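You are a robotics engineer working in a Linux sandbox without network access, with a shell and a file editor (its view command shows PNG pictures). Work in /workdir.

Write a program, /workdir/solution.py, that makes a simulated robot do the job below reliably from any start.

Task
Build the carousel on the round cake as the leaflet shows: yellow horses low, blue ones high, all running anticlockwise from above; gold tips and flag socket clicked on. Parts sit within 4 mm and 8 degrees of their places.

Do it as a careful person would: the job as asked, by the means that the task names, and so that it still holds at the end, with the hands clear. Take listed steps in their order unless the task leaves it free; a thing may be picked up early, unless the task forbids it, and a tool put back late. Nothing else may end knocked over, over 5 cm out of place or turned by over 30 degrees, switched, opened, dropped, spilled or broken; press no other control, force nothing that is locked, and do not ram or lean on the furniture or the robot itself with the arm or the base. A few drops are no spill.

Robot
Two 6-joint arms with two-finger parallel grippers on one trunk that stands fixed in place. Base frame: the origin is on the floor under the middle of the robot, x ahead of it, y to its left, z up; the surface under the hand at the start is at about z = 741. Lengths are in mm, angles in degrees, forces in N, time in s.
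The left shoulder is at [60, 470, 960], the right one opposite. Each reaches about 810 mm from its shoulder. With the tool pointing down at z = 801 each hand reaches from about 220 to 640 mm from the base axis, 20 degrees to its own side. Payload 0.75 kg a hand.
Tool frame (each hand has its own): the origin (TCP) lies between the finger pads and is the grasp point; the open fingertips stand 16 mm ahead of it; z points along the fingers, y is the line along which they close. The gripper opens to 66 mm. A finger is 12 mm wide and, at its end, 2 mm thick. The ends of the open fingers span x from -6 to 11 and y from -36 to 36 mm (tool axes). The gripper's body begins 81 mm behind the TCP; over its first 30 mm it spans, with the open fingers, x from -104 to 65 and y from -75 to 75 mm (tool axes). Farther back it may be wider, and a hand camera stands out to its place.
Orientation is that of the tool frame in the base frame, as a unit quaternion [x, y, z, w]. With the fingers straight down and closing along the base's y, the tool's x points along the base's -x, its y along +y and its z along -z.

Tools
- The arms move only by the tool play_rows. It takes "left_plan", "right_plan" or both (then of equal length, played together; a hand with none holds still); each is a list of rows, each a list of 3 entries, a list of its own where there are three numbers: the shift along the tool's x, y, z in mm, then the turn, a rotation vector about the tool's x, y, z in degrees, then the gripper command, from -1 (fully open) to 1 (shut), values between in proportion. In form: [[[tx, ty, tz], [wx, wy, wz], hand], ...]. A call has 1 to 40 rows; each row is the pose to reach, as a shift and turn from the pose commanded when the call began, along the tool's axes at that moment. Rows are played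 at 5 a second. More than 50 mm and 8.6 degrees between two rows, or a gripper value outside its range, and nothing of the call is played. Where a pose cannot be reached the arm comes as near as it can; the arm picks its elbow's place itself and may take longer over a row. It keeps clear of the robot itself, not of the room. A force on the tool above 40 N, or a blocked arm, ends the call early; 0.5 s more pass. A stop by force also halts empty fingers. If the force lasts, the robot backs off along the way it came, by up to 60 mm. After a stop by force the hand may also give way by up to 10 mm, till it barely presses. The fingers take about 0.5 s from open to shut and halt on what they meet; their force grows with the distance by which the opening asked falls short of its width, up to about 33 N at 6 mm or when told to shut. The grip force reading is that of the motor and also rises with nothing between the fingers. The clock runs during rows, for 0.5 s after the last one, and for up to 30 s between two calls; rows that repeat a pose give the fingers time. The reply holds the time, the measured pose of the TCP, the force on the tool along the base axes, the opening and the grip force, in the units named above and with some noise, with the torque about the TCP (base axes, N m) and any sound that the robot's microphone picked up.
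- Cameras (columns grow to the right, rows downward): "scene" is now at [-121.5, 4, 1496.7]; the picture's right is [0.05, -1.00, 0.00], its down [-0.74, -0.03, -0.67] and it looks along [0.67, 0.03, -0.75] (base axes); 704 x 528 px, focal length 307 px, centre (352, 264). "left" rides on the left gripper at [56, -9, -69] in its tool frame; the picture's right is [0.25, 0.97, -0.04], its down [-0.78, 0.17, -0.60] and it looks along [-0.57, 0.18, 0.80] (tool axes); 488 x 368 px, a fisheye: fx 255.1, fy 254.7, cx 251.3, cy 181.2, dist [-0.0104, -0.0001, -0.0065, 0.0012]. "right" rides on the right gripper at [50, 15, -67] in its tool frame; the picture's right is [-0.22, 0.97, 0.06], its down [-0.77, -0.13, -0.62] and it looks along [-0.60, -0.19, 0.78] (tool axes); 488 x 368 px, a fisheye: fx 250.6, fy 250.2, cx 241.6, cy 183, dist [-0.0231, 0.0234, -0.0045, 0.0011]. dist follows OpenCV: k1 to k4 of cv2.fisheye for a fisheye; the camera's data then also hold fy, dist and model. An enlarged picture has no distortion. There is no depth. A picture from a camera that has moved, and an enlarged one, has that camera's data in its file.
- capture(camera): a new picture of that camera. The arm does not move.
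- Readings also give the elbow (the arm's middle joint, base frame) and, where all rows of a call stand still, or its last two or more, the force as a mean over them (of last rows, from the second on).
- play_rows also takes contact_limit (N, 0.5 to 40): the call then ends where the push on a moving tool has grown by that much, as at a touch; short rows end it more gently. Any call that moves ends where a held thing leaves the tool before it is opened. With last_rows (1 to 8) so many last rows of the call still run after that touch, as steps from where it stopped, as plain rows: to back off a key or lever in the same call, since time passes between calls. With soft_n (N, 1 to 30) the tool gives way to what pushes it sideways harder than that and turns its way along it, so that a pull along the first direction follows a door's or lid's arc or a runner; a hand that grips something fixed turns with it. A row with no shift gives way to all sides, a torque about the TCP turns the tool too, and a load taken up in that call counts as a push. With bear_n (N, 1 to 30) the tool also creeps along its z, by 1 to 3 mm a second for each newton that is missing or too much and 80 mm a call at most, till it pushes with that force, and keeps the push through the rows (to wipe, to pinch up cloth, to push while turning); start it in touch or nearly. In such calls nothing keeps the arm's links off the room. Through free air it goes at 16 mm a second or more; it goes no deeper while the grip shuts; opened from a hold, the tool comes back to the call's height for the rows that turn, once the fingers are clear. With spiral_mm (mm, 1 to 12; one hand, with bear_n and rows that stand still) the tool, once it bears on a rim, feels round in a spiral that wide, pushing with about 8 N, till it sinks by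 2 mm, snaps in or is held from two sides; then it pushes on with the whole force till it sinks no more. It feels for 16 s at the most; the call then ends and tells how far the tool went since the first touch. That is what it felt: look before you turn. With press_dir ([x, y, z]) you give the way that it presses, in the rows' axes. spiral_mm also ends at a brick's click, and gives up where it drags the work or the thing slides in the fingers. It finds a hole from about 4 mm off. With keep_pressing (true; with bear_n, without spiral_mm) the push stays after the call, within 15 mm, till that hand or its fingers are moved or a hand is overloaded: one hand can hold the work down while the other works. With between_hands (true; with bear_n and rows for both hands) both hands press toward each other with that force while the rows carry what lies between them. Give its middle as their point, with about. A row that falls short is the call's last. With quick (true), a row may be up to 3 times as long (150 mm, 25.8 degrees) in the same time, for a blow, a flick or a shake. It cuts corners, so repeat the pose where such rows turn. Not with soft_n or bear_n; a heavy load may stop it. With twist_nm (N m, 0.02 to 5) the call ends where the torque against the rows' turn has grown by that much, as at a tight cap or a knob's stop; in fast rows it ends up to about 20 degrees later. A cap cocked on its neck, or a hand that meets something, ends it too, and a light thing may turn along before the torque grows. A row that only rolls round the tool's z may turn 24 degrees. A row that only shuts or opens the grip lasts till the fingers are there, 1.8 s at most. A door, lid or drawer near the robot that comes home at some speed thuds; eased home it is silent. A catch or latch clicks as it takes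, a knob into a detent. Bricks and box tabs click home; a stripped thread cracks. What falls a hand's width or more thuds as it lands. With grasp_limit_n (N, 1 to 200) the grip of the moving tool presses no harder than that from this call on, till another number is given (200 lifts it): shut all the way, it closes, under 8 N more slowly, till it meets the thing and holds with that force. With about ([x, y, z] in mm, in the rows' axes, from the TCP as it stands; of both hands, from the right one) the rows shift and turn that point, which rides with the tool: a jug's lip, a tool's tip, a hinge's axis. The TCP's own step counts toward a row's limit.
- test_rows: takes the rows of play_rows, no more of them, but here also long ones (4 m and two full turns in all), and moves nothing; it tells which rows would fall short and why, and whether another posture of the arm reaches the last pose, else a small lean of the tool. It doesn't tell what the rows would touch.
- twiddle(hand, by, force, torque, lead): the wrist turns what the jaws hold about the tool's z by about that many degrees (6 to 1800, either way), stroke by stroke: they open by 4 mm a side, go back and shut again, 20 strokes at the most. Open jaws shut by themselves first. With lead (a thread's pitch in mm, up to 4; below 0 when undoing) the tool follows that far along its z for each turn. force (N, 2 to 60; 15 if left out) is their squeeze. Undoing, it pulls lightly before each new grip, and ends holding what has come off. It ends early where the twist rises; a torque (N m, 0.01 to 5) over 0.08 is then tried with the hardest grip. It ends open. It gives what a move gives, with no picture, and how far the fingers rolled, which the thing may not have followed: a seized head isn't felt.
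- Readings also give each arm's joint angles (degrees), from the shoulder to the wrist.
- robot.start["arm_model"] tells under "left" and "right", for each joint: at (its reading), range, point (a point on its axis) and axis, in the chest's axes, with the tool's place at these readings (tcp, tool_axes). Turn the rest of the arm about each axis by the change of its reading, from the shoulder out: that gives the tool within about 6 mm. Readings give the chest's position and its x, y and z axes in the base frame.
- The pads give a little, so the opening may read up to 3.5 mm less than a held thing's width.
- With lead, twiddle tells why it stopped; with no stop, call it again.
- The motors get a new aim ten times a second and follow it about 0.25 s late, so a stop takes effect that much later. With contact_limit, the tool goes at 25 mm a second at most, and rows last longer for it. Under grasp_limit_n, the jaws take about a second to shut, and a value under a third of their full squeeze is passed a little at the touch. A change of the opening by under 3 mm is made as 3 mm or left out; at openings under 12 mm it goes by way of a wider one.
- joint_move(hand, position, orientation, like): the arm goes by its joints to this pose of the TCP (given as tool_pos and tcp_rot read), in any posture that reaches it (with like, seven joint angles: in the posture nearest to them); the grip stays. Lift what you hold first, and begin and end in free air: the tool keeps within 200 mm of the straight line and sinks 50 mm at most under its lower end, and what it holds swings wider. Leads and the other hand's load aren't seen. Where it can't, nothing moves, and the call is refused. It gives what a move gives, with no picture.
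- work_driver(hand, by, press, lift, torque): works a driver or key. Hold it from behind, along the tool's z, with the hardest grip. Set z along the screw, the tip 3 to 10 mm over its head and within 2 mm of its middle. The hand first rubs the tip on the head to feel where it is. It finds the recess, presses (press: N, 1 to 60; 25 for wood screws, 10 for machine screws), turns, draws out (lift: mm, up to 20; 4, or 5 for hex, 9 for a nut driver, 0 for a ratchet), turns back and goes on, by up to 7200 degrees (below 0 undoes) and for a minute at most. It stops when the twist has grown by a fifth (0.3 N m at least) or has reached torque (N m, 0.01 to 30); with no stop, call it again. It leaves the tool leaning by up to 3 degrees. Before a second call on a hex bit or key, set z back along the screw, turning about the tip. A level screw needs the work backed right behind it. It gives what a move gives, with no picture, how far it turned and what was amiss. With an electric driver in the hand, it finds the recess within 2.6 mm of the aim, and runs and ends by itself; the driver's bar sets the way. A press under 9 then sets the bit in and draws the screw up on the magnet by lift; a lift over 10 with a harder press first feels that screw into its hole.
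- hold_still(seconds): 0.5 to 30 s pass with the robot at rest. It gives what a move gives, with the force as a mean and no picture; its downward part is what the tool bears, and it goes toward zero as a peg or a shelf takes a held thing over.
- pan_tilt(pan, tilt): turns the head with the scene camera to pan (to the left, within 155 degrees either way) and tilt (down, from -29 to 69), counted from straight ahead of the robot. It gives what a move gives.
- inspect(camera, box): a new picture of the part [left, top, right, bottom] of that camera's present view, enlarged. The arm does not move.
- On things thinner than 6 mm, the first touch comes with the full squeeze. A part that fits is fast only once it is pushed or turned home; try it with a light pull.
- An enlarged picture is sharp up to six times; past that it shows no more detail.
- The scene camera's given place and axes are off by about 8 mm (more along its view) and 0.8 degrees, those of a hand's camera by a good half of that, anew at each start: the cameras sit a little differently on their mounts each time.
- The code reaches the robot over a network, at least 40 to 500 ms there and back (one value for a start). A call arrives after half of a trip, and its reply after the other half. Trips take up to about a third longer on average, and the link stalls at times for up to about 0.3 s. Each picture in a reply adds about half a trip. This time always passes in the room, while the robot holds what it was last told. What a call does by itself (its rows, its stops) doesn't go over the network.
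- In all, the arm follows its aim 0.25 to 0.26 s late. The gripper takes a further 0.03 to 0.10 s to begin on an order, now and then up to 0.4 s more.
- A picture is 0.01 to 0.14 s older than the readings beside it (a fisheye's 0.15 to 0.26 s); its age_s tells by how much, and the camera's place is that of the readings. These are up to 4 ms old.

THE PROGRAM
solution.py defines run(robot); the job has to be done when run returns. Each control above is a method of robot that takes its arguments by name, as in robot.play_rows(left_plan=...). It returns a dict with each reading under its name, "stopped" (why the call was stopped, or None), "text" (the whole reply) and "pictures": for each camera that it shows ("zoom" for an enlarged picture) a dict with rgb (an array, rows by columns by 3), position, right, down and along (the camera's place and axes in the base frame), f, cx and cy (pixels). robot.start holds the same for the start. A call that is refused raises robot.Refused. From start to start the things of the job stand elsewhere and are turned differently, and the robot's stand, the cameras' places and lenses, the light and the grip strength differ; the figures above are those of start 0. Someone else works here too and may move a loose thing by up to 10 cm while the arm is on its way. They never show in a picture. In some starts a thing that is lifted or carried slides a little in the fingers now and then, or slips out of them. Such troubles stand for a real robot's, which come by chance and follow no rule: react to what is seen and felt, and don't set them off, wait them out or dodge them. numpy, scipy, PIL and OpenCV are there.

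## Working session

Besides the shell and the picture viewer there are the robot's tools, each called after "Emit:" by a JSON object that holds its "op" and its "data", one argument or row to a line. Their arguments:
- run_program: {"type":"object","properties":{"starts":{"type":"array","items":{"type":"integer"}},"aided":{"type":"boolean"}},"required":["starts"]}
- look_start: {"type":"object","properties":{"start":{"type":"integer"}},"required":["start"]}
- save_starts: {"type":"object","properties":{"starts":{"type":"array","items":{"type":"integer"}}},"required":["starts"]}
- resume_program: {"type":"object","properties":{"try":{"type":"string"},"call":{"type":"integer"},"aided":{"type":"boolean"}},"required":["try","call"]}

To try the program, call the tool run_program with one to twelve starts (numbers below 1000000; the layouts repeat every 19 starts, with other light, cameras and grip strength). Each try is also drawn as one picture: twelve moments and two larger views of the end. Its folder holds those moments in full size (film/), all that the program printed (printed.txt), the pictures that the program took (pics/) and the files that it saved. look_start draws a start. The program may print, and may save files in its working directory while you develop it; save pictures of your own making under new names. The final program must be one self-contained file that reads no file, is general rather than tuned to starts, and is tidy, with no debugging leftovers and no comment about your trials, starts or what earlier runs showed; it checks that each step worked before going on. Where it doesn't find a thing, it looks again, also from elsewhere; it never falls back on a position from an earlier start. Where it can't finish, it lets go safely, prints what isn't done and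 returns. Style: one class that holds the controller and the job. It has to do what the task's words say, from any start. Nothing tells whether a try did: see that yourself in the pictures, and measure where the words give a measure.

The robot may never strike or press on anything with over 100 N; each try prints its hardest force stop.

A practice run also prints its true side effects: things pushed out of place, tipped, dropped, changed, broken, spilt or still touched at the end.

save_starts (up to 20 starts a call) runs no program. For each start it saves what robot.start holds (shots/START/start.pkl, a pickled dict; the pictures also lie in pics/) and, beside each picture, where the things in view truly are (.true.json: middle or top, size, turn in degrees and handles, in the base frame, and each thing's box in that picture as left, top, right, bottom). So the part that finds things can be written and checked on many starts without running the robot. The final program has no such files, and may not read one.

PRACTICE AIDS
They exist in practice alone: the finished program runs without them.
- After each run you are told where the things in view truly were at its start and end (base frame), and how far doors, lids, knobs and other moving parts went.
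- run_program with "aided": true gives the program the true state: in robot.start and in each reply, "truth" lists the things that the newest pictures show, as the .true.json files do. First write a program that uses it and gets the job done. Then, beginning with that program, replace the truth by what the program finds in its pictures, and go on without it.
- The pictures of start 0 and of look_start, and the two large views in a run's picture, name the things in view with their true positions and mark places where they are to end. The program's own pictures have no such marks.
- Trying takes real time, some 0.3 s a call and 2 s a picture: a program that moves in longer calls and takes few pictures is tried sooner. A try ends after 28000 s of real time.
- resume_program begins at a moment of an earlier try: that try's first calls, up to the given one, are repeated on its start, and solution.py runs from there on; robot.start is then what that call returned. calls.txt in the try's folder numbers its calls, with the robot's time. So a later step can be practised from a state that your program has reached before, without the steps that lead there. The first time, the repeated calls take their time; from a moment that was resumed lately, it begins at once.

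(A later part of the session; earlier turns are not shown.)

```bash
cd /workdir; wc -l src/*.py; cat src/d_fit.py src/o_survey.py
```

```text
  165 src/a_geom.py
  138 src/b_pics.py
  104 src/c_shapes.py
  211 src/d_fit.py
   56 src/e_room.py
   48 src/f_holds.py
  274 src/m_ctl.py
  104 src/n_travel.py
  204 src/o_survey.py
  179 src/p_plan.py
  369 src/q_work.py
    3 src/z_run.py
 1855 total

# ---------------------------------------------------------------- fitting shapes to the outlines in pictures

# Hue (the bearing of the first two tones), its spread, and the saturations at which a colour begins and is certain.
HUES = {"gold": (-82, 17, 0.25, 1.0), "yellow": (-84, 8, 0.2, 0.9), "orange": (-60, 6, 0.35, 1.1), "wood": (-62, 6, 0.08, 0.4),
        "red": (-12, 8, 0.3, 0.9), "pink": (24, 10, 0.08, 0.45), "purple": (57, 8, 0.15, 0.55), "blue": (140, 8, 0.1, 0.45)}
NEIGHBOUR_HUES = {"gold": "orange", "orange": "gold"}
NEAREST_SIGHT = 25


def share_of(colour, tones):
    """From 0 to 1: how surely these tones are of that colour."""
    hue, spread, begins, certain = HUES[colour]
    c, s = np.cos(np.radians(hue)), np.sin(np.radians(hue))
    along, across = c * tones[..., 0] + s * tones[..., 1], c * tones[..., 1] - s * tones[..., 0]
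    tint = along - 2.5 * np.maximum(abs(across) - 0.08 - np.radians(spread) * along, 0)
    return np.clip((tint - begins) / (certain - begins), 0, 1)


def crossed(piece, eye, points, margin, beyond):
    """Which lines from the eye to the points (or on past them) run through the piece, grown by the margin."""
    height = piece.planes[:, :3] @ eye + piece.planes[:, 3] - margin
    slope = (points - eye) @ piece.planes[:, :3].T + 1e-9
    t = -height / slope
    enters, leaves = np.where(slope < 0, t, 0).max(1), np.where(slope > 0, t, np.inf).min(1)
    return np.maximum(enters, NEAREST_SIGHT / norm(points - eye, axis=1)) < np.minimum(leaves, np.inf if beyond else 1)


def hidden(eye, points, bodies, margin=0.7):
    covered = np.zeros(len(points), bool)
    for body in bodies:
        back = inv(body.T)
        for piece in body.pieces:
            if piece.planes is not None:
                covered |= crossed(piece, apply(back, eye), apply(back, points), margin, False)
    return covered


def outline(view, body, others):
    """The visible points of a body's outline (in its own frame), their outward normals and their colours."""
    eye = apply(inv(body.T), view.T[:3, 3])
    spacing = np.clip(0.6 * view.f / norm(eye), 2.5, 6)
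    found = []
    for piece in body.pieces:
        corners = project(view, apply(body.T, piece.points))
        loop = cv2.convexHull(corners.astype(np.float32), returnPoints=False)[:, 0]
        sides = corners[np.roll(loop, -1)] - corners[loop]
        ends = np.r_[0, np.cumsum(norm(sides, axis=1) + 1e-6)]
        side, t = np.divmod(np.interp(np.arange(0, ends[-1], spacing), ends, np.arange(len(ends))), 1)
        side = side.astype(int)
        points = piece.points[loop[side]] * (1 - t[:, None]) + piece.points[np.roll(loop, -1)[side]] * t[:, None]
        seen = in_picture(view, project(view, apply(body.T, points)), 4)
        is_bore = piece.planes is None
        if is_bore:
            seen &= unit(eye - points)[:, 2] > 0.2
        for other in body.pieces:
            if other is not piece and other.planes is not None:
                seen[seen] = ~crossed(other, eye, points[seen], -0.7 if is_bore else 0.3, not is_bore)
        found.append((points[seen], unit(sides[side[seen], ::-1] * [1, -1]), np.full(seen.sum(), piece.colour)))
    points, normals, colours = (np.concatenate(column) for column in zip(*found))
    places = apply(body.T, points)
    # The body's foot shows against what it stands on.
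    places[:, 2] = np.maximum(places[:, 2], min(apply(body.T, piece.points)[:, 2].min() for piece in body.pieces) + 1.5)
    seen = ~hidden(view.T[:3, 3], places, without(others, body))
    return points[seen], normals[seen], colours[seen]


def edge_scores(view, pixels, normals, colours, reach, depths):
    """Along each normal, from -reach to reach: how much each pixel looks like the edge, and the bare gradient.

    The colours are compared at so many pixels from the edge, on either side."""
    lines = pixels[:, None] + np.arange(-reach - 10, reach + 11)[:, None] * normals[:, None]
    rgb = np.mean([sample(view.rgb, lines + k * normals[:, None, ::-1] * [1, -1]) for k in (-1.2, 0, 1.2)], 0)
    gradient = norm(np.gradient(rgb, axis=1) / ndimage.maximum_filter1d(rgb, 9, axis=1), axis=2)[:, 10:-10]
    tones = tones_of(ndimage.uniform_filter1d(rgb, 3, axis=1))
    fits = np.zeros_like(gradient)
    for colour, depth in product(set(colours), depths):
        mine = colours == colour
        a, b = tones[mine, 10 - depth:-10 - depth], tones[mine, 10 + depth:depth - 10]
        if colour in ("dark", "glossy"):
            fit = np.maximum((b[..., 2] - a[..., 2]) / 0.3, 0.7 * (colour == "glossy"))
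        elif colour in HUES:
            fit = (share_of(colour, a) - share_of(colour, b)) / 0.25
        else:
            fit = np.clip(2 - norm(a[..., :2], axis=2) / 0.25, 0, 1) * np.clip(0.8 + a[..., 2] - b[..., 2], 0.75, 1)
            if colour == "striped":
                fit = np.maximum(fit, (share_of("pink", a) - share_of("pink", b)) / 0.25)
        fits[mine] = np.maximum(fits[mine], np.clip(fit, 0, 1) if depth == depths[0] else np.clip(fit, 0.22, 0.6))
    return fits * gradient ** 2 / (gradient ** 2 + 0.06 ** 2), gradient


def freedom(things, pivot, mm, degrees):
    """The things may be off, all together, by about so much along and about the pivot's axes."""
    return Record(things=things, pivot=pivot, spread=np.r_[np.broadcast_to(mm, 3), np.broadcast_to(degrees, 3)])


def sensitivity(trace, freedoms):
    """How many pixels each outline point moves outward for one spread of each freedom."""
    view = trace.view
    world = apply(trace.body.T, trace.points)
    X = apply(inv(view.T), world)
    pull = np.c_[trace.normals, -np.sum(trace.normals * X[:, :2], 1) / X[:, 2]] * view.f / X[:, 2:] @ view.T[:3, :3].T
    columns = []
    for free in freedoms:
        sign = any(thing is trace.body for thing in free.things) - any(thing is view for thing in free.things)
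        axes = free.pivot[:3, :3]
        columns.append(sign * free.spread * np.c_[pull @ axes, np.radians(np.cross(world - free.pivot[:3, 3], pull)) @ axes])
    return np.hstack(columns)


def best_displacement(scores, J):
    """Searches, coarse to fine, for the motion of the outline that lays it best on the scored edges."""
    rng = np.random.default_rng(0)
    U, size, _ = np.linalg.svd(J, full_matrices=False)
    # The few points that alone tell of a motion, like the end of a rod, are heard more often.
    leverage = U ** 2 @ (size > 5) + 1 / len(U)
    chosen = np.searchsorted(np.cumsum(leverage), (np.arange(160) + 0.5) / 160 * leverage.sum())
    modes, scores = (U * size)[chosen, :6], scores[chosen]
    reach, rows = scores.shape[1] // 2, np.arange(len(scores))
    best, root = np.zeros(6), 1.3 * np.eye(6)
    for count in (3000, 1500, 800, 500, 400, 400):
        blur = max(0.8, 0.22 * np.sqrt(np.mean(np.sum((modes @ root) ** 2, 1))))
        field = ndimage.gaussian_filter1d(ndimage.maximum_filter1d(scores, 2 * int(blur) + 1, axis=1), blur, axis=1)
        field[:, [0, -1]] = 0
        tries = best + np.r_[np.zeros((1, 6)), rng.standard_normal((count, 6))] @ root.T
        columns = np.clip(np.rint(tries @ modes.T).astype(int) + reach, 0, 2 * reach)
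        elite = tries[np.argsort(0.004 * np.sum(tries ** 2, 1) - field[rows, columns].mean(1))[:30]]
        best, root = elite[0], np.linalg.cholesky(1.3 * np.cov(elite.T) + 1e-6 * np.eye(6))
    return (U * size)[:, :6] @ best


def trace_outline(view, body, others, freedoms, search):
    """Pairs a body's outline with the edges of a picture: near by, or after a search through its freedoms."""
    points, normals, colours = outline(view, body, others)
    trace = Record(view=view, body=body, points=points, normals=normals, count=len(points), weights=np.zeros(len(points)), quality=0.0)
    if len(points) < 12:
        return trace
    pixels = project(view, apply(body.T, points))
    pixels_per_mm = view.f / np.mean(apply(inv(view.T) @ body.T, points)[:, 2])
    trace.noise = np.hypot(0.35, 0.08 * pixels_per_mm)
    window = 1.2 + 1.5 * trace.noise
    J = sensitivity(trace, freedoms) if search else np.zeros((1, 1))
    reach = int(min(3 * norm(J, axis=1).max() + 2 * window + 2, 160))
    scores, gradient = edge_scores(view, pixels, normals, colours, reach, [2] + [depth for depth in (5, 9) if depth < 1.5 * pixels_per_mm])
    expected = best_displacement(scores, J) if search else np.zeros(len(points))
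    scores = scores * (gradient == ndimage.maximum_filter1d(gradient, 3, axis=1))
    scores = scores * np.exp(-0.5 * ((np.arange(-reach, reach + 1) - expected[:, None]) / window) ** 2)
    edge = np.clip(np.argmax(scores * np.sqrt(gradient), 1), 1, 2 * reach - 1)
    trace.weights = np.clip(scores[np.arange(len(edge)), edge] / 0.25 - 0.4, 0, 1)
    trace.levels = np.sum(pixels * normals, 1) + edge - reach + crest(gradient, edge)
    trace.quality = trace.weights.mean()
    return trace


def misfit_of(trace):
    return np.sum(project(trace.view, apply(trace.body.T, trace.points)) * trace.normals, 1) - trace.levels


def fit_outlines(pairs, freedoms, others, enough=0.4):
    """Moves bodies and views within their freedoms until the outlines of the (view, body) pairs lie on edges.

    Gives the traces, each with its quality from 0 to 1, and the covariance of the freedoms in spreads."""
    origins = [(thing, thing.T) for free in freedoms for thing in free.things]
    x = np.zeros(6 * len(freedoms))
    for search in (True, False, False):
        traces = [trace_outline(view, body, others, freedoms, search) for view, body in pairs]
        for tolerance in (100, 4, 2) if search else (2, 1.5):
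            information, slope = np.eye(len(x)), x.copy()
            for trace in traces:
                if trace.quality > enough:
                    misfit, J = misfit_of(trace), sensitivity(trace, freedoms)
                    weights = trace.weights / (1 + (misfit / (tolerance * trace.noise)) ** 2)
                    weights = weights / trace.noise ** 2 / max(1, trace.count / 40)
                    # The whole outline may be seen a little too wide or too narrow.
                    weighted = J * weights[:, None] - np.outer(weights, weights @ J) / (weights.sum() + 2 / trace.noise ** 2)
                    information += weighted.T @ J
                    slope += weighted.T @ misfit
            x -= np.linalg.solve(information, slope)
            for thing, T in origins:
                thing.T = T
            for free, step in zip(freedoms, x.reshape(-1, 6)):
                for thing in free.things:
                    thing.T = free.pivot @ nudged(np.eye(4), step * free.spread) @ inv(free.pivot) @ thing.T
    return traces, inv(information)


def silhouette(view, body, shade):
    """The body painted into an empty picture; shade(piece) gives each piece's value."""
    image = np.zeros(view.size[::-1], np.float32)
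    for piece in body.pieces:
        corners = cv2.convexHull(np.float32(project(view, apply(body.T, piece.points))))
        cv2.fillConvexPoly(image, np.int32(np.clip(corners, -1e4, 1e4) * 8), float(shade(piece)), shift=3)
    return image


def best_overlay(view, share, body, colour, reach):
    """The shift in pixels at which the painted body is most like the map of a colour, and how like it is."""
    support = cv2.dilate(silhouette(view, body, lambda piece: 1), np.ones((9, 9), np.uint8))
    x, y, width, height = cv2.boundingRect(np.uint8(support))
    if min(width, height) < 10:
        return 0.0, np.zeros(2)
    painted = silhouette(view, body, lambda piece: {colour: 1, "striped": 0.4, "dark": 0.6}.get(piece.colour, 0))
    weights = support[y:y + height, x:x + width] / support.sum()
    painted = painted[y:y + height, x:x + width] - np.sum(painted * support) / support.sum()
    window = np.pad(share, reach)[y:y + height + 2 * reach, x:x + width + 2 * reach]
    both, mean, square = (cv2.matchTemplate(a, b, cv2.TM_CCORR)
                          for a, b in ((window, weights * painted), (window, weights), (window ** 2, weights)))
    likeness = both / np.sqrt(np.sum(weights * painted ** 2) * (square - mean ** 2 + 0.02) + 1e-9)
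    _, best, _, place = cv2.minMaxLoc(likeness)
    return best, np.array(place) - reach

    # ------------------------------------------------------------ finding the loose parts

    def new_part(self, kind, T, mouth=None):
        """A loose part; mouth is that of the hole which it stands in."""
        return Record(kind=kind, pieces=self.shapes[kind], T=T, mouth=mouth, seated=False)

    def middle(self, part):
        return apply(part.T, self.middles[part.kind])

    def points_of(self, part):
        return apply(part.T, self.skins[part.kind])

    def lose(self, part):
        self.parts = without(self.parts, part)
        self.lost.append(part)

    def looseness(self, part, slack=1):
        """How a part may be off: it has play in its seat, it leans in its hole, or it is shifted on its floor."""
        yaw = 1.5 if part.kind == "canopy" else 0 if is_upright(part.T) and is_round(part.kind) else 12 if part.kind == "flag" else 6
        if part.seated:
            pivot = shift(*part.T[:2, 3], max(part.T[2, 3], self.cake.T[2, 3] - 15))
            return freedom([part], pivot, (0.8, 0.8, 2 * slack), (1.5, 1.5, yaw * slack))
        if part.mouth is not None:
            return freedom([part], part.mouth, (1.2, 1.2, 0.4), (2.5, 2.5, yaw))
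        return freedom([part], shift(*self.middle(part)), (1.5 * slack, 1.5 * slack, 0.2), (0, 0, yaw * slack))

    def map_ground(self):
        """Maps the floors that parts can rest on, and the ground: all fixed things that the hands keep off."""
        discs = [Record(T=part.T, pieces=part.pieces[:1]) for part in self.parts if part.kind == "canopy" and part.seated]
        self.floor = height_map([*self.boards, self.cake, *discs], self.table)
        self.levels = [self.top_of(thing)[2] for thing in (*discs, self.cake, self.boards[0])]
        backdrop = height_map([Record(T=shift(*self.cake.T[:2, 3], self.table), pieces=BACKDROP_SHAPE)], 0)
        backdrop[cv2.dilate(height_map(self.boards, 0), np.ones((41, 41))) > 0] = 0
        fixed = [Record(T=np.eye(4), pieces=STAND_SHAPE + SIDES_SHAPE), *self.boards, self.cake]
        self.ground = height_map(fixed, np.maximum(backdrop, self.table))

    def floor_behind(self, view, pixel):
        """The height of the floor under a thing that is seen at this pixel; None if that is out of bounds."""
        for level in self.levels + [self.table]:
            cell = tuple(cells_of(on_level(view, pixel, level + 10)))
            if self.floor[cell] > level - 3:
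                return level if self.ground[cell] < level + 20 else None

    def find_boards(self):
        """Finds the two wooden boards and enters them, with their pegs, in the map of the ground."""
        level = self.table + BOARD_HEIGHT * self.scale
        wide = make_view(self.robot.capture(camera="scene")["pictures"]["scene"], self.scene_camera, self.balance["scene"])
        boards, pegs = [], []
        for side, peg_places in zip((1, -1), BOARD_PEGS):
            places = patch(400, 4) + [470, self.cake.T[1, 3] + 320 * side, level]
            tones = sample(wide.tones, project(wide, places))
            wood = np.maximum(share_of("wood", tones), share_of("pink", tones))
            guesses = []
            for yaw in range(-48, 50, 3):
                beyond = (abs(apply(turn("z", -yaw), patch(210, 4))[..., :2]) - BOARD_SHAPE[0].points[:, :2].max(0) * self.scale).max(2)
                response = cv2.filter2D(wood, -1, np.float32(beyond < 0) * 2 - (beyond < 20))[45:-45, 45:-45]
                guesses.append((response.max(), yaw, places[45:-45, 45:-45].reshape(-1, 3)[response.argmax()]))
            _, yaw, place = max(guesses, key=lambda guess: guess[0])
            board = Record(T=shift(*place) @ turn("z", yaw), pieces=resized(BOARD_SHAPE, self.scale))
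            view = self.shoot(None, apply(board.T, board.pieces[0].points), 30)
            traces, _ = fit_outlines([(view, board)], [freedom([board], board.T, (8, 8, 0.1), (0, 0, 2.5))], [self.cake, *self.parts])
            require(traces[0].quality > 0.4, "a board with parts was not found")
            boards.append(board)
            pegs += [Record(T=board.T @ shift(x * self.scale, y * self.scale), pieces=[lathe("wood", (2.3, 0), (2.3, height))])
                     for x, y, height in peg_places]
        self.boards, self.pegs = boards, pegs
        self.map_ground()

    def holes(self):
        """For every hole in the boards, the kind of part that it is for and the pose of its mouth."""
        return [(kind, board.T @ shift(x * self.scale, y * self.scale))
                for board, holes in zip(self.boards, BOARD_HOLES) for kind, x, y in holes]

    def rests(self, kind, lying, yaw_step):
        """The ways in which a part may rest on a floor at height zero."""
        if kind in (("canopy",) if lying else ("pole", "column", "flag")):
            return []
        sides = [0] if not lying else [90] if is_round(kind) else [90, -90]
        turns = [turn("z", yaw) @ turn("x", side) for yaw in range(0, 1 if is_round(kind) and not lying else 360, yaw_step) for side in sides]
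        return [shift(z=-apply(T, self.skins[kind])[:, 2].min()) @ T for T in turns]

    def turn_canopy(self, view, canopy):
        """Turns the canopy's model so that its four holes lie on the dark spots, and its x axis on a white stripe."""
        def tones_at(radius, z, angles):
            return sample(view.tones, project(view, apply(canopy.T, circle(radius, z, angles) * self.scale)))

        brightness = np.median(tones_at(POLE_CIRCLE, CANOPY_DISC, np.arange(360).reshape(4, 90))[..., 2], 0)
        yaw = np.argmin(ndimage.uniform_filter1d(brightness, 7, mode="wrap"))
        pinkness = share_of("pink", tones_at(36, 13.0, yaw + np.arange(0, 360, 30).reshape(6, 2))).mean(0)
        canopy.T = canopy.T @ turn("z", yaw + 90 * np.argmin(pinkness))

    def spot_in_hole(self, view, kind, mouth):
        best = None
        for yaw in range(0, 1 if is_round(kind) else 360, 45):
            part = self.new_part(kind, mouth @ shift(z=-BOARD_HOLE_DEPTH * self.scale) @ turn("z", yaw), mouth)
            part.quality = fit_outlines([(view, part)], [self.looseness(part)], self.boards + self.parts)[0][0].quality
            if part.quality > (best.quality if best else 0.55):
                best = part
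        return best

    def guesses(self, view, kind, lying):
        """Rough poses for a kind of part, one for each blot of its colour that no known thing explains."""
        colour = next((piece.colour for piece in self.shapes[kind] if piece.colour in HUES), "pink")
        share = np.float32(np.max([share_of(c, view.tones) for c in {colour, NEIGHBOUR_HUES.get(colour, colour)}], 0))
        if HUES[colour][0] < -45:
            wood = np.minimum(cv2.medianBlur(np.uint8(share * 255), 101) / np.float32(255), 0.55)
            share = np.clip((share - wood) / (1 - wood), 0, 1)
        holes = [Record(T=mouth, pieces=[bore(9 if tenant == "column" else 4, 0)]) for tenant, mouth in self.holes()]
        for known in self.parts + holes:
            share *= 1 - cv2.dilate(silhouette(view, known, lambda piece: 1), np.ones((3, 3), np.uint8))
        blots = cv2.morphologyEx(np.uint8(cv2.blur(share, (5, 5)) > 0.4), cv2.MORPH_CLOSE, np.ones([25 if kind == "column" else 1] * 2))
        _, _, stats, centres = cv2.connectedComponentsWithStats(blots)
        rests = self.rests(kind, lying, 4 if kind in ("pole", "column") else 10)
        for (*_, width, height, area), centre in sorted(zip(stats[1:], centres[1:]), key=lambda blot: -blot[0][4])[:10]:
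            floor = self.floor_behind(view, centre)
            if area < 40 or floor is None or not rests:
                continue
            options = []
            for rest in rests:
                offset = apply(rest, self.middles[kind])
                part = self.new_part(kind, shift(*on_level(view, centre, floor + offset[2]) - offset) @ rest)
                part.likeness, moved = best_overlay(view, share, part, colour, int(max(width, height) / 2) + 4)
                part.T = shift(*on_level(view, centre + moved, floor + offset[2]) - offset) @ rest
                options.append(part)
            part = max(options, key=lambda option: option.likeness)
            part.likeness -= 0.12 * sum(lost.kind == kind and norm(difference(lost.T, part.T)[:3]) < 6 for lost in self.lost)
            if part.likeness > 0.4:
                if kind in LOOKALIKES:
                    hue = np.median(bearing(view.tones[silhouette(view, part, lambda piece: 1) > 0].T))
                    part.likeness -= 0.06 * np.clip((HUES[colour][0] - hue) * (1 if colour == "orange" else -1), 0, 15)
                yield part

    def spot(self, views, kind, also_lying):
        """The guesses whose outlines are borne out, the best first, as many as are missing."""
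        guesses = [(part, view) for view in views for lying in range(1 + also_lying) for part in self.guesses(view, kind, lying)]
        guesses = sorted(guesses, key=lambda guess: -guess[0].likeness)[:(self.missing(kind) + 3) * (1 + also_lying)]
        for part, view in guesses:
            for _ in range(1 + (kind == "canopy")):
                if kind == "canopy":
                    self.turn_canopy(view, part)
                part.quality = fit_outlines([(view, part)], [self.looseness(part)], [self.cake, *self.parts])[0][0].quality
        found = []
        for part, _ in sorted(guesses, key=lambda guess: -guess[0].likeness - guess[0].quality / 2 - 0.05 * is_upright(guess[0].T)):
            if part.quality > 0.55 and all(norm(self.middle(part) - self.middle(known)) > 10 for known in self.parts + found):
                found.append(part)
        return found[:self.missing(kind)]

    def follow_cake(self):
        """Looks whether the cake has been shifted; what stands on it and the seats go along."""
        view = self.shoot(None, self.cake.T[:3, 3] + 20 * UP, 150)
        points, pixels = find_marks(view, self.cake.T, self.scale)
        require(len(points) >= 5, "the cake is not where it was")

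        def moved(step):
            return nudged(self.cake.T, np.r_[step[:2], 0, 0, 0, step[2]])

        step = least_squares(lambda s: 3 * (project(view, apply(moved(s), points * self.scale)) - pixels).ravel(), np.zeros(3), loss="soft_l1").x
        motion = moved(step) @ inv(self.cake.T)
        riders = [seat.part for seat in self.seats if seat.part] + [seat.guide.part for seat in self.seats[:5]]
        for thing in [self.cake, *self.seats, *riders]:
            thing.T = motion @ thing.T
        self.map_ground()

    def missing(self, kind):
        return KIT[kind] - sum(part.kind == kind for part in self.parts)

    def loose(self, kind):
        return [part for part in self.parts if part.kind == kind and not part.seated]

    def survey(self):
        """Checks that the loose parts are where they were, and looks on the boards for those that are missing."""
        views = [self.shoot(None, apply(board.T, np.r_[board.pieces[0].points, [(110, 0, 130)]]), 20) for board in self.boards]
        for part in [part for part in self.parts if not part.seated]:
            points = self.points_of(part)
            view = next((view for view in views if in_picture(view, project(view, points)).all()), None) or self.shoot(None, points, 60)
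            trace = fit_outlines([(view, part)], [self.looseness(part)], [self.cake, *self.boards, *self.parts])[0][0]
            if trace.quality < 0.45 and trace.count >= 12:
                self.lose(part)
        for kind, mouth in self.holes():
            if self.missing(kind) and all(norm((part.T - mouth)[:2, 3]) > 8 for part in self.parts):
                self.parts += filter(None, [self.spot_in_hole(views[kind != "pole"], kind, mouth)])
        for kind in filter(self.missing, KIT):
            self.parts += self.spot(views, kind, any(part.kind == kind for part in self.lost))

    def search(self, kind):
        """Looks for missing parts all over the table: with the head and then, if none is at hand, with the hands."""
        middle = np.r_[self.cake.T[:2, 3], self.table + 30]
        last = next((part.T[:3, 3] for part in self.lost[::-1] if part.kind == kind), middle)
        places = sorted((middle + (x, y, 0) for x, y in product((-90, 90), range(-500, 501, 200))), key=lambda place: norm(place - last))
        for place in [np.r_[last[:2], middle[2]], *places]:
            if self.missing(kind):
                self.parts += self.spot([self.shoot(None, place, 150)], kind, True)
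        if not self.loose(kind):
            self.find_boards()
            self.survey()
        for place in places:
            arm = self.arms[int(place[1] < 0)]
            post = None if self.loose(kind) else self.lookout(arm, place, 100, (), 56)
            if post is not None:
                self.open_to(arm, 66)
                self.travel(arm, post)
                self.parts += self.spot([self.shoot(arm, place, 140)], kind, True)
                self.clear_hands()
```

```bash
cd /workdir; cat src/q_work.py
```

```text
    # ------------------------------------------------------------ taking a part and putting it down

    def settle(self, arm, T, tolerance):
        """Steps toward the pose T, which is that of the held part if there is one, until it is near enough."""
        grasp = arm.grasp if arm.held else np.eye(4)
        for _ in range(5):
            self.step(arm, T @ inv(grasp))
            if norm(difference(T, arm.T @ grasp)[:3] / tolerance) < 1:
                break

    def carry_to(self, arm, T, **options):
        self.step(arm, T @ inv(arm.grasp), **options)

    def in_hand(self, arm, slack):
        """How the held part may be off between the pads."""
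        return freedom([arm.held], arm.T @ PAD, (1.2 * slack, 0.4, 1.2 * slack), (1.2, 2.5 * slack, 1.2))

    def look_at_part(self, arm, part):
        """Measures a part from close by, and makes sure that no other pose explains the picture better."""
        quality = self.observe([arm], [part], [self.looseness(part)], self.points_of(part), 10)[0, 0]
        if quality < 0.7 and not part.seated:
            self.parts = without(self.parts, part)
            rivals = self.spot([self.shoot(arm, self.points_of(part), 70)], part.kind, True)
            rivals = [rival for rival in rivals if rival.quality > quality + 0.1]
            if quality < 0.55 or any(is_upright(rival.T) != is_upright(part.T) for rival in rivals):
                self.lose(part)
                self.parts += rivals
                raise RuntimeError(f"the {part.kind} is not where it was seen")
            self.parts.append(part)

    def look_in_hand(self, arm):
        """Measures how the part sits between the pads; False if it cannot be made out."""
        part, grasp = arm.held, arm.grasp
        for slack in (1, 3, 7):
            if self.observe([arm], [part], [self.in_hand(arm, slack)], self.points_of(part), 8 * slack)[0, 0] > 0.55:
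                return True
            arm.grasp, part.T = grasp, arm.T @ grasp
        return False

    def grip(self, part, reach):
        """Comes down on the part, looking twice, and closes the fingers on it."""
        arm, hold, part.T = reach.arm, reach.hold, reach.T
        arm.hold = self.last_hold = hold
        self.open_to(arm, max(50, hold.width + 10))
        self.travel(arm, self.reading_for(arm, shift(z=HOVER) @ part.T @ hold.T))
        self.look_at_part(arm, part)
        self.open_to(arm, hold.width + 10)
        self.step(arm, shift(z=25) @ part.T @ hold.T)
        self.step(arm, shift(z=6) @ part.T @ hold.T)
        self.look_at_part(arm, part)
        self.settle(arm, part.T @ hold.T, (1.2, 1.2, 1.5))
        self.open_to(arm, 0, grasp_limit_n=SQUEEZE.get(part.kind, 22))
        if arm.opening < 1 or abs(arm.opening + 1.6 - hold.width) > max(3, hold.width / 8):
            self.open_to(arm, hold.width + 10)
            raise RuntimeError(f"the fingers did not close on the {part.kind}")
        arm.held, arm.grasp = part, inv(arm.T) @ part.T
        arm.grasp[1, 3] -= (arm.grasp @ hold.T @ PAD)[1, 3]

    def take(self, part, reach):
        self.grip(part, reach)
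        part.mouth, part.mishaps = None, 0
        self.step(reach.arm, shift(z=HOVER) @ reach.arm.T, learn=False)

    def let_go(self, arm):
        arm.held = None
        self.open_to(arm, arm.hold.width + 10)
        self.withdraw(arm)

    def present_hold(self, arm):
        """The hold as it was planned or, if the part has slid far in the fingers, as it is."""
        slide = difference(arm.grasp @ arm.hold.T @ PAD, PAD)
        if norm(slide / [4, 4, 4, 6, 6, 6]) < 1:
            return arm.hold
        return Record(T=inv(arm.grasp), width=arm.hold.width, cost=0)

    def put_down(self, arm, at_seat):
        """Sets the held part down on a free spot, if possible on one from which it can go on to its seat."""
        part, hold, best = arm.held, self.present_hold(arm), Record(cost=np.inf)
        for site in self.stages(part, at_seat)[0]:
            site.drops = (0, 4, 10, 20)
            reach = self.best_reach(arm, hold, site)
            reach.cost += min(site.onward, 200) + getattr(reach, "drop", 0)
            best = min(best, reach, key=lambda choice: choice.cost)
        require(best.cost < np.inf, f"there is no free spot for the {part.kind}")
        T = shift(z=best.drop) @ best.T
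        self.travel(arm, self.reading_for(arm, shift(z=30) @ T @ inv(arm.grasp)))
        self.look_in_hand(arm)
        self.carry_to(arm, shift(z=8) @ T)
        self.carry_to(arm, shift(z=-1.5) @ T, learn=False, stride=3)
        part.T = shift(*(part.T - T)[:2, 3]) @ best.T
        self.let_go(arm)

    # ------------------------------------------------------------ fitting a part

    def top_of(self, part):
        return apply(part.T, UP * max(piece.points[:, 2].max() for piece in part.pieces))

    def sway(self, seat, slack):
        """How a seat's guide may be off. The canopy hides the column's top, so that stays as it was last seen."""
        guide, scope = seat.guide.part, 0.15 if seat.kind == "canopy" else 1
        tall = self.top_of(guide)[2] > self.cake.T[2, 3] + 20
        lean, lift = (1.0, slack ** 2) if tall else (0.2, 1)
        return freedom([guide], shift(*guide.T[:2, 3], self.cake.T[2, 3] - 15),
                       0.4 * scope * np.array([1, 1, lift]), (lean * scope, lean * scope, 0))

    def look_at_joint(self, seat, reach):
        """Measures the held part and its guide. Gives the part's foot as seen from the guide's top."""
        arm, part, guide = reach.arm, reach.arm.held, seat.guide.part
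        eyes = [arm, self.other(arm)] + [None] * (reach.blind or seat.kind in ("column", "pole", "canopy"))
        for slack in (1, 3):
            points = np.r_[[self.top_of(guide) - 10 * UP], self.points_of(part)[self.skins[part.kind][:, 2] < 55]]
            qualities = self.observe(eyes, [part, guide], [self.in_hand(arm, slack), self.sway(seat, slack)], points, 10 * slack)
            if qualities[0].max() > 0.55 and (qualities[1].max() > 0.55 or part.T[2, 3] < self.top_of(guide)[2]):
                return part.T[:3, 3] - self.top_of(guide)
        raise RuntimeError(f"the {part.kind} could not be made out over its place")

    def over(self, seat, reach, gap):
        """The pose of the held part with its foot so far above its guide's top: upright, as far as the arm allows."""
        arm, upright = reach.arm, pose(reach.T[:3, :3], self.top_of(seat.guide.part) + gap * UP)
        as_planned = difference(upright @ reach.hold.T, upright @ inv(arm.grasp)) * [0, 0, 0, 1, 1, 1]
        leaning = [nudged(upright, as_planned * share) for share in np.linspace(0, 1, 5)]
        return next((T for T in leaning if joint_room(joints_for(arm.hand, T @ inv(arm.grasp))) > 0), leaning[-1])

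    def near_over(self, seat, reach, gap):
        """Like over, but a slight lean is left as it is, since turning the hand unsettles the arm."""
        goal = self.over(seat, reach, gap)
        lean = difference(reach.arm.held.T, goal) * [0, 0, 0, 1, 1, 1]
        allowed = 2 if self.height(seat.kind) < 38 or seat.kind == "flag" else 0.6
        return nudged(goal, lean * allowed / max(norm(lean), allowed))

    def engage(self, seat, reach):
        """Lines the part up with its guide and lowers it until it has entered; a tight fit only has to be centred.

        After two misses it tries a little to the side."""
        arm, misses, waits, lowered = reach.arm, 0, 0, False
        while misses < 6 and waits < 10:
            aim = circle(1.3 * (misses > 1), 0, 90 * misses)
            offset = self.look_at_joint(seat, reach) - aim
            aside, gap = norm(offset[:2]), offset[2]
            if seat.kind in CLICKED and (self.clicked or aside < 4 and gap < -1.5 or lowered and aside < 1.3):
                return
            if aside < 2 and gap < -3.2 or aside < 4.5 and gap < -4.5:
                return
            if lowered and (gap > -1.5 or aside > 2):
                self.carry_to(arm, self.near_over(seat, reach, 8), learn=False)
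                misses, waits, lowered = misses + 1, 0, False
                continue
            lowered = lowered or aside < 0.7 + 0.07 * waits and gap < 7.5
            if lowered:
                self.carry_to(arm, shift(*aim) @ self.near_over(seat, reach, -6.5), learn=False, stride=3)
            else:
                self.settle(arm, shift(*aim) @ self.near_over(seat, reach, 4.5), (0.7, 0.7, 5))
            waits += 1
        raise RuntimeError(f"the {seat.kind} would not go in")

    def lower(self, arm, start, end):
        """Slides the held part down its guide, a stretch at a time, as long as it follows."""
        for share in np.linspace(0, 1, int(abs(start - end)[2, 3] / 25) + 2)[1:]:
            goal = nudged(start, difference(end, start) * share)
            self.carry_to(arm, goal, learn=False, stride=4)
            require((arm.held.T - goal)[2, 3] < 8, f"the {arm.held.kind} stuck on its way down")

    def thread_canopy(self, seat, reach):
        """Brings the canopy's holes over the tops of the poles, however these lean, and lowers it on to them."""
        arm, tops = reach.arm, np.array([self.top_of(other.part) for other in self.seats if other.kind == "pole"])
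        level = pose(reach.T[:3, :3], [*reach.T[:2, 3], tops[:, 2].mean()])

        def placed(x):
            return nudged(level, np.r_[x[:2], 0, 0, 0, x[2]])

        best = least_squares(lambda x: np.r_[cdist(tops, apply(placed(x), RINGS * self.scale)).min(1) ** 2, x[:2]], np.zeros(3)).x
        self.lower(arm, arm.held.T, shift(z=8) @ placed(best))
        for change in [(0, 0, 0), (0, 0, 1.5), (0, 0, -1.5), *circle(1.5, 0, range(0, 360, 90))]:
            goal = placed(best + change)
            self.look_at_joint(seat, reach)
            self.settle(arm, shift(z=4) @ goal, (1, 1, 3))
            self.carry_to(arm, shift(z=-8) @ goal, learn=False, stride=3)
            self.look_at_joint(seat, reach)
            if (arm.held.T - level)[2, 3] < -4:
                return shift(z=-8) @ goal
            self.carry_to(arm, shift(z=8) @ goal, learn=False)
        raise RuntimeError("the canopy would not go on to the poles")

    def watch(self, arm, target, radius, tool_poses=(), dip=22):
        """Takes a free hand to where it sees the target."""
        post = self.lookout(arm, target, radius, tool_poses, dip)
        if post is None or self.route(arm, post) is None:
            self.clear_hands()
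            post = self.lookout(arm, target, radius, tool_poses, dip)
        require(post is not None, f"the {arm.hand} hand found no place to look from")
        self.open_to(arm, 66)
        self.travel(arm, post)

    def insert(self, seat, reach, end):
        arm, self.clicked = reach.arm, False
        self.engage(seat, reach)
        if seat.kind in CLICKED:
            self.press(arm)
            require(self.clicked or self.look_at_joint(seat, reach)[2] < -1.5, f"the {seat.kind} did not click on")
        else:
            self.lower(arm, self.thread_canopy(seat, reach) if seat.kind == "canopy" else self.over(seat, reach, -6.5), end)

    def fit(self, seat, reach):
        """Brings the held part to its seat while the other hand watches."""
        arm, part, mark = reach.arm, reach.arm.held, self.top_of(seat.guide.part)
        end = shift(z=reach.drop + 1) @ reach.T
        stops = [T @ inv(arm.grasp) for T in (self.over(seat, reach, 4), self.over(seat, reach, 50), end)]
        target, radius = (mark - 50 * UP, 90) if seat.kind == "canopy" else (mark, 8)
        self.watch(self.other(arm), target, radius, stops, 35 if seat.kind in ("column", "pole", "flag") else 22)
        self.travel(arm, self.reading_for(arm, self.over(seat, reach, 15) @ inv(arm.grasp)))
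        try:
            self.insert(seat, reach, end)
        except RuntimeError:
            if arm.held:
                raise
            self.parts.append(self.lost.pop())  # What slips out here may well have dropped into its seat.
        part.T = seat.T = reach.T
        part.seated, seat.part, seat.checked = True, part, False
        self.let_go(arm)

    # ------------------------------------------------------------ checking

    def check_seat(self, seat):
        """Measures a part that was just fitted, if need be from other places. If it is not there, the seat is empty."""
        part = seat.part
        for slack in (1, 2, 6):
            part.T = seat.T
            eyes = self.arms + [None] * (slack > 1)
            if self.observe(eyes, [part], [self.looseness(part, slack)], self.points_of(part), 8 * slack).max() > 0.6:
                seat.checked = True
                return
            if slack == 1:
                self.clear_hands()
                for arm in self.arms:
                    self.watch(arm, self.middle(part), 15)
        seat.part = None
        self.lose(part)
        raise RuntimeError(f"the {seat.kind} is not in its place")

    def review(self):
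        """Measures all that stands on the cake, with the head and the free hands."""
        parts = [seat.part for seat in self.seats if seat.part]
        eyes = [arm for arm in self.arms if not arm.held]
        for arm in eyes:
            self.watch(arm, self.cake.T[:3, 3] + 40 * UP, 110)
        self.observe([*eyes, None], parts, [self.looseness(part) for part in parts], np.concatenate(list(map(self.points_of, parts))), 5)
        self.clear_hands()

    def sits_badly(self, seat):
        error = difference(seat.part.T, seat.T)
        return error[2] > 4.5 or not is_round(seat.kind) and abs(error[5]) > 5.5

    def correct(self, seat):
        """Takes hold of a part that sits badly, and presses it home or turns it right."""
        part, right = seat.part, seat.T @ inv(seat.part.T)
        site = self.site_of_part(part, self.maps(part, seat.guide.part))
        reaches = [reach for reach in self.reaches(seat.kind, site)
                   if reach.cost < np.inf and self.ease(reach.arm, right @ reach.T @ reach.hold.T, reach.hold, site) < np.inf]
        require(reaches, f"no hand can set the {seat.kind} right")
        reach = min(reaches, key=lambda choice: choice.cost)
        self.grip(part, reach)
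        self.clicked, seat.checked = False, False
        try:
            if seat.kind in CLICKED:
                self.press(reach.arm)
            else:
                self.carry_to(reach.arm, shift(z=1) @ right @ reach.T, learn=False, stride=3)
        finally:
            self.let_go(reach.arm)

    # ------------------------------------------------------------ the job

    def advance(self, seat):
        """Takes a part and fits it, or puts it down where it can be taken in a better way."""
        if not any(arm.held for arm in self.arms):
            self.survey()
            if self.missing(seat.kind):
                self.search(seat.kind)
            self.take(*self.choose(seat))
        arm = next(arm for arm in self.arms if arm.held)
        seen, site = self.look_in_hand(arm), self.site_of_seat(seat)
        reach = self.best_reach(arm, self.present_hold(arm), site)
        patience = 2 * seen + 1 if self.rests(seat.kind, False, 90) else 4 * seen + 1
        if reach.cost < np.inf and arm.held.mishaps < patience:
            arm.held.mishaps += 1
            self.fit(seat, reach)
        else:
            self.put_down(arm, self.costs(seat.kind, [site])[0])

    def fill(self, seat):
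        """Works on a seat until its part is seen to sit well. A part that stays a little off is left so."""
        self.setbacks = corrections = 0
        for _ in range(24):
            try:
                if seat.part and not seat.checked:
                    self.check_seat(seat)
                if seat.part and (corrections == 3 or not self.sits_badly(seat)):
                    return
                self.clear_hands()
                self.follow_cake()
                if seat.part:
                    corrections += 1
                    self.correct(seat)
                    continue
                if seat.kind == "canopy" and self.setbacks:
                    self.review()
                self.advance(seat)
            except (RuntimeError, self.robot.Refused) as trouble:
                print(f"{seat.kind}: {trouble}")
                self.setbacks += 1
                self.last_hold.cost += 2
                if self.setbacks == 9:
                    break
        raise RuntimeError(f"the {seat.kind} could not be fitted")

    def inspect_and_mend(self):
        """Looks over what has been built, and sets right what has been knocked out of true."""
        for self.setbacks in range(3):
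            try:
                self.clear_hands()
                self.follow_cake()
                self.review()
                break
            except (RuntimeError, self.robot.Refused) as trouble:
                print(f"review: {trouble}")
        for seat in self.seats:
            if seat.part:
                self.fill(seat)

    def prepare(self):
        self.calibrate()
        self.build_models()
        self.find_boards()
        self.list_seats()

    def assemble(self):
        for seat in self.seats:
            if seat.kind == "canopy" and not seat.part:
                self.inspect_and_mend()
            self.fill(seat)
        self.inspect_and_mend()

    def leave(self):
        """Puts down what is still held and takes the hands away."""
        for _ in range(3):
            try:
                self.clear_hands()
                for arm in self.arms:
                    if arm.held:
                        self.put_down(arm, 0)
                        self.clear_hands()
                return
            except (RuntimeError, self.robot.Refused) as trouble:
                print(f"leaving: {trouble}")

    def build(self):
        try:
            self.prepare()
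            self.assemble()
        except (RuntimeError, self.robot.Refused) as trouble:
            print(f"Giving up: {trouble}.")
        if not self.seats:
            print("Not done: nothing has been built.")
            return
        self.leave()
        faults = [f"a {seat.kind} {'sits badly' if seat.part else 'is not fitted'}"
                  for seat in self.seats if not seat.part or self.sits_badly(seat)]
        print(f"Not done: {'; '.join(faults)}." if faults else "The carousel is built.")
```

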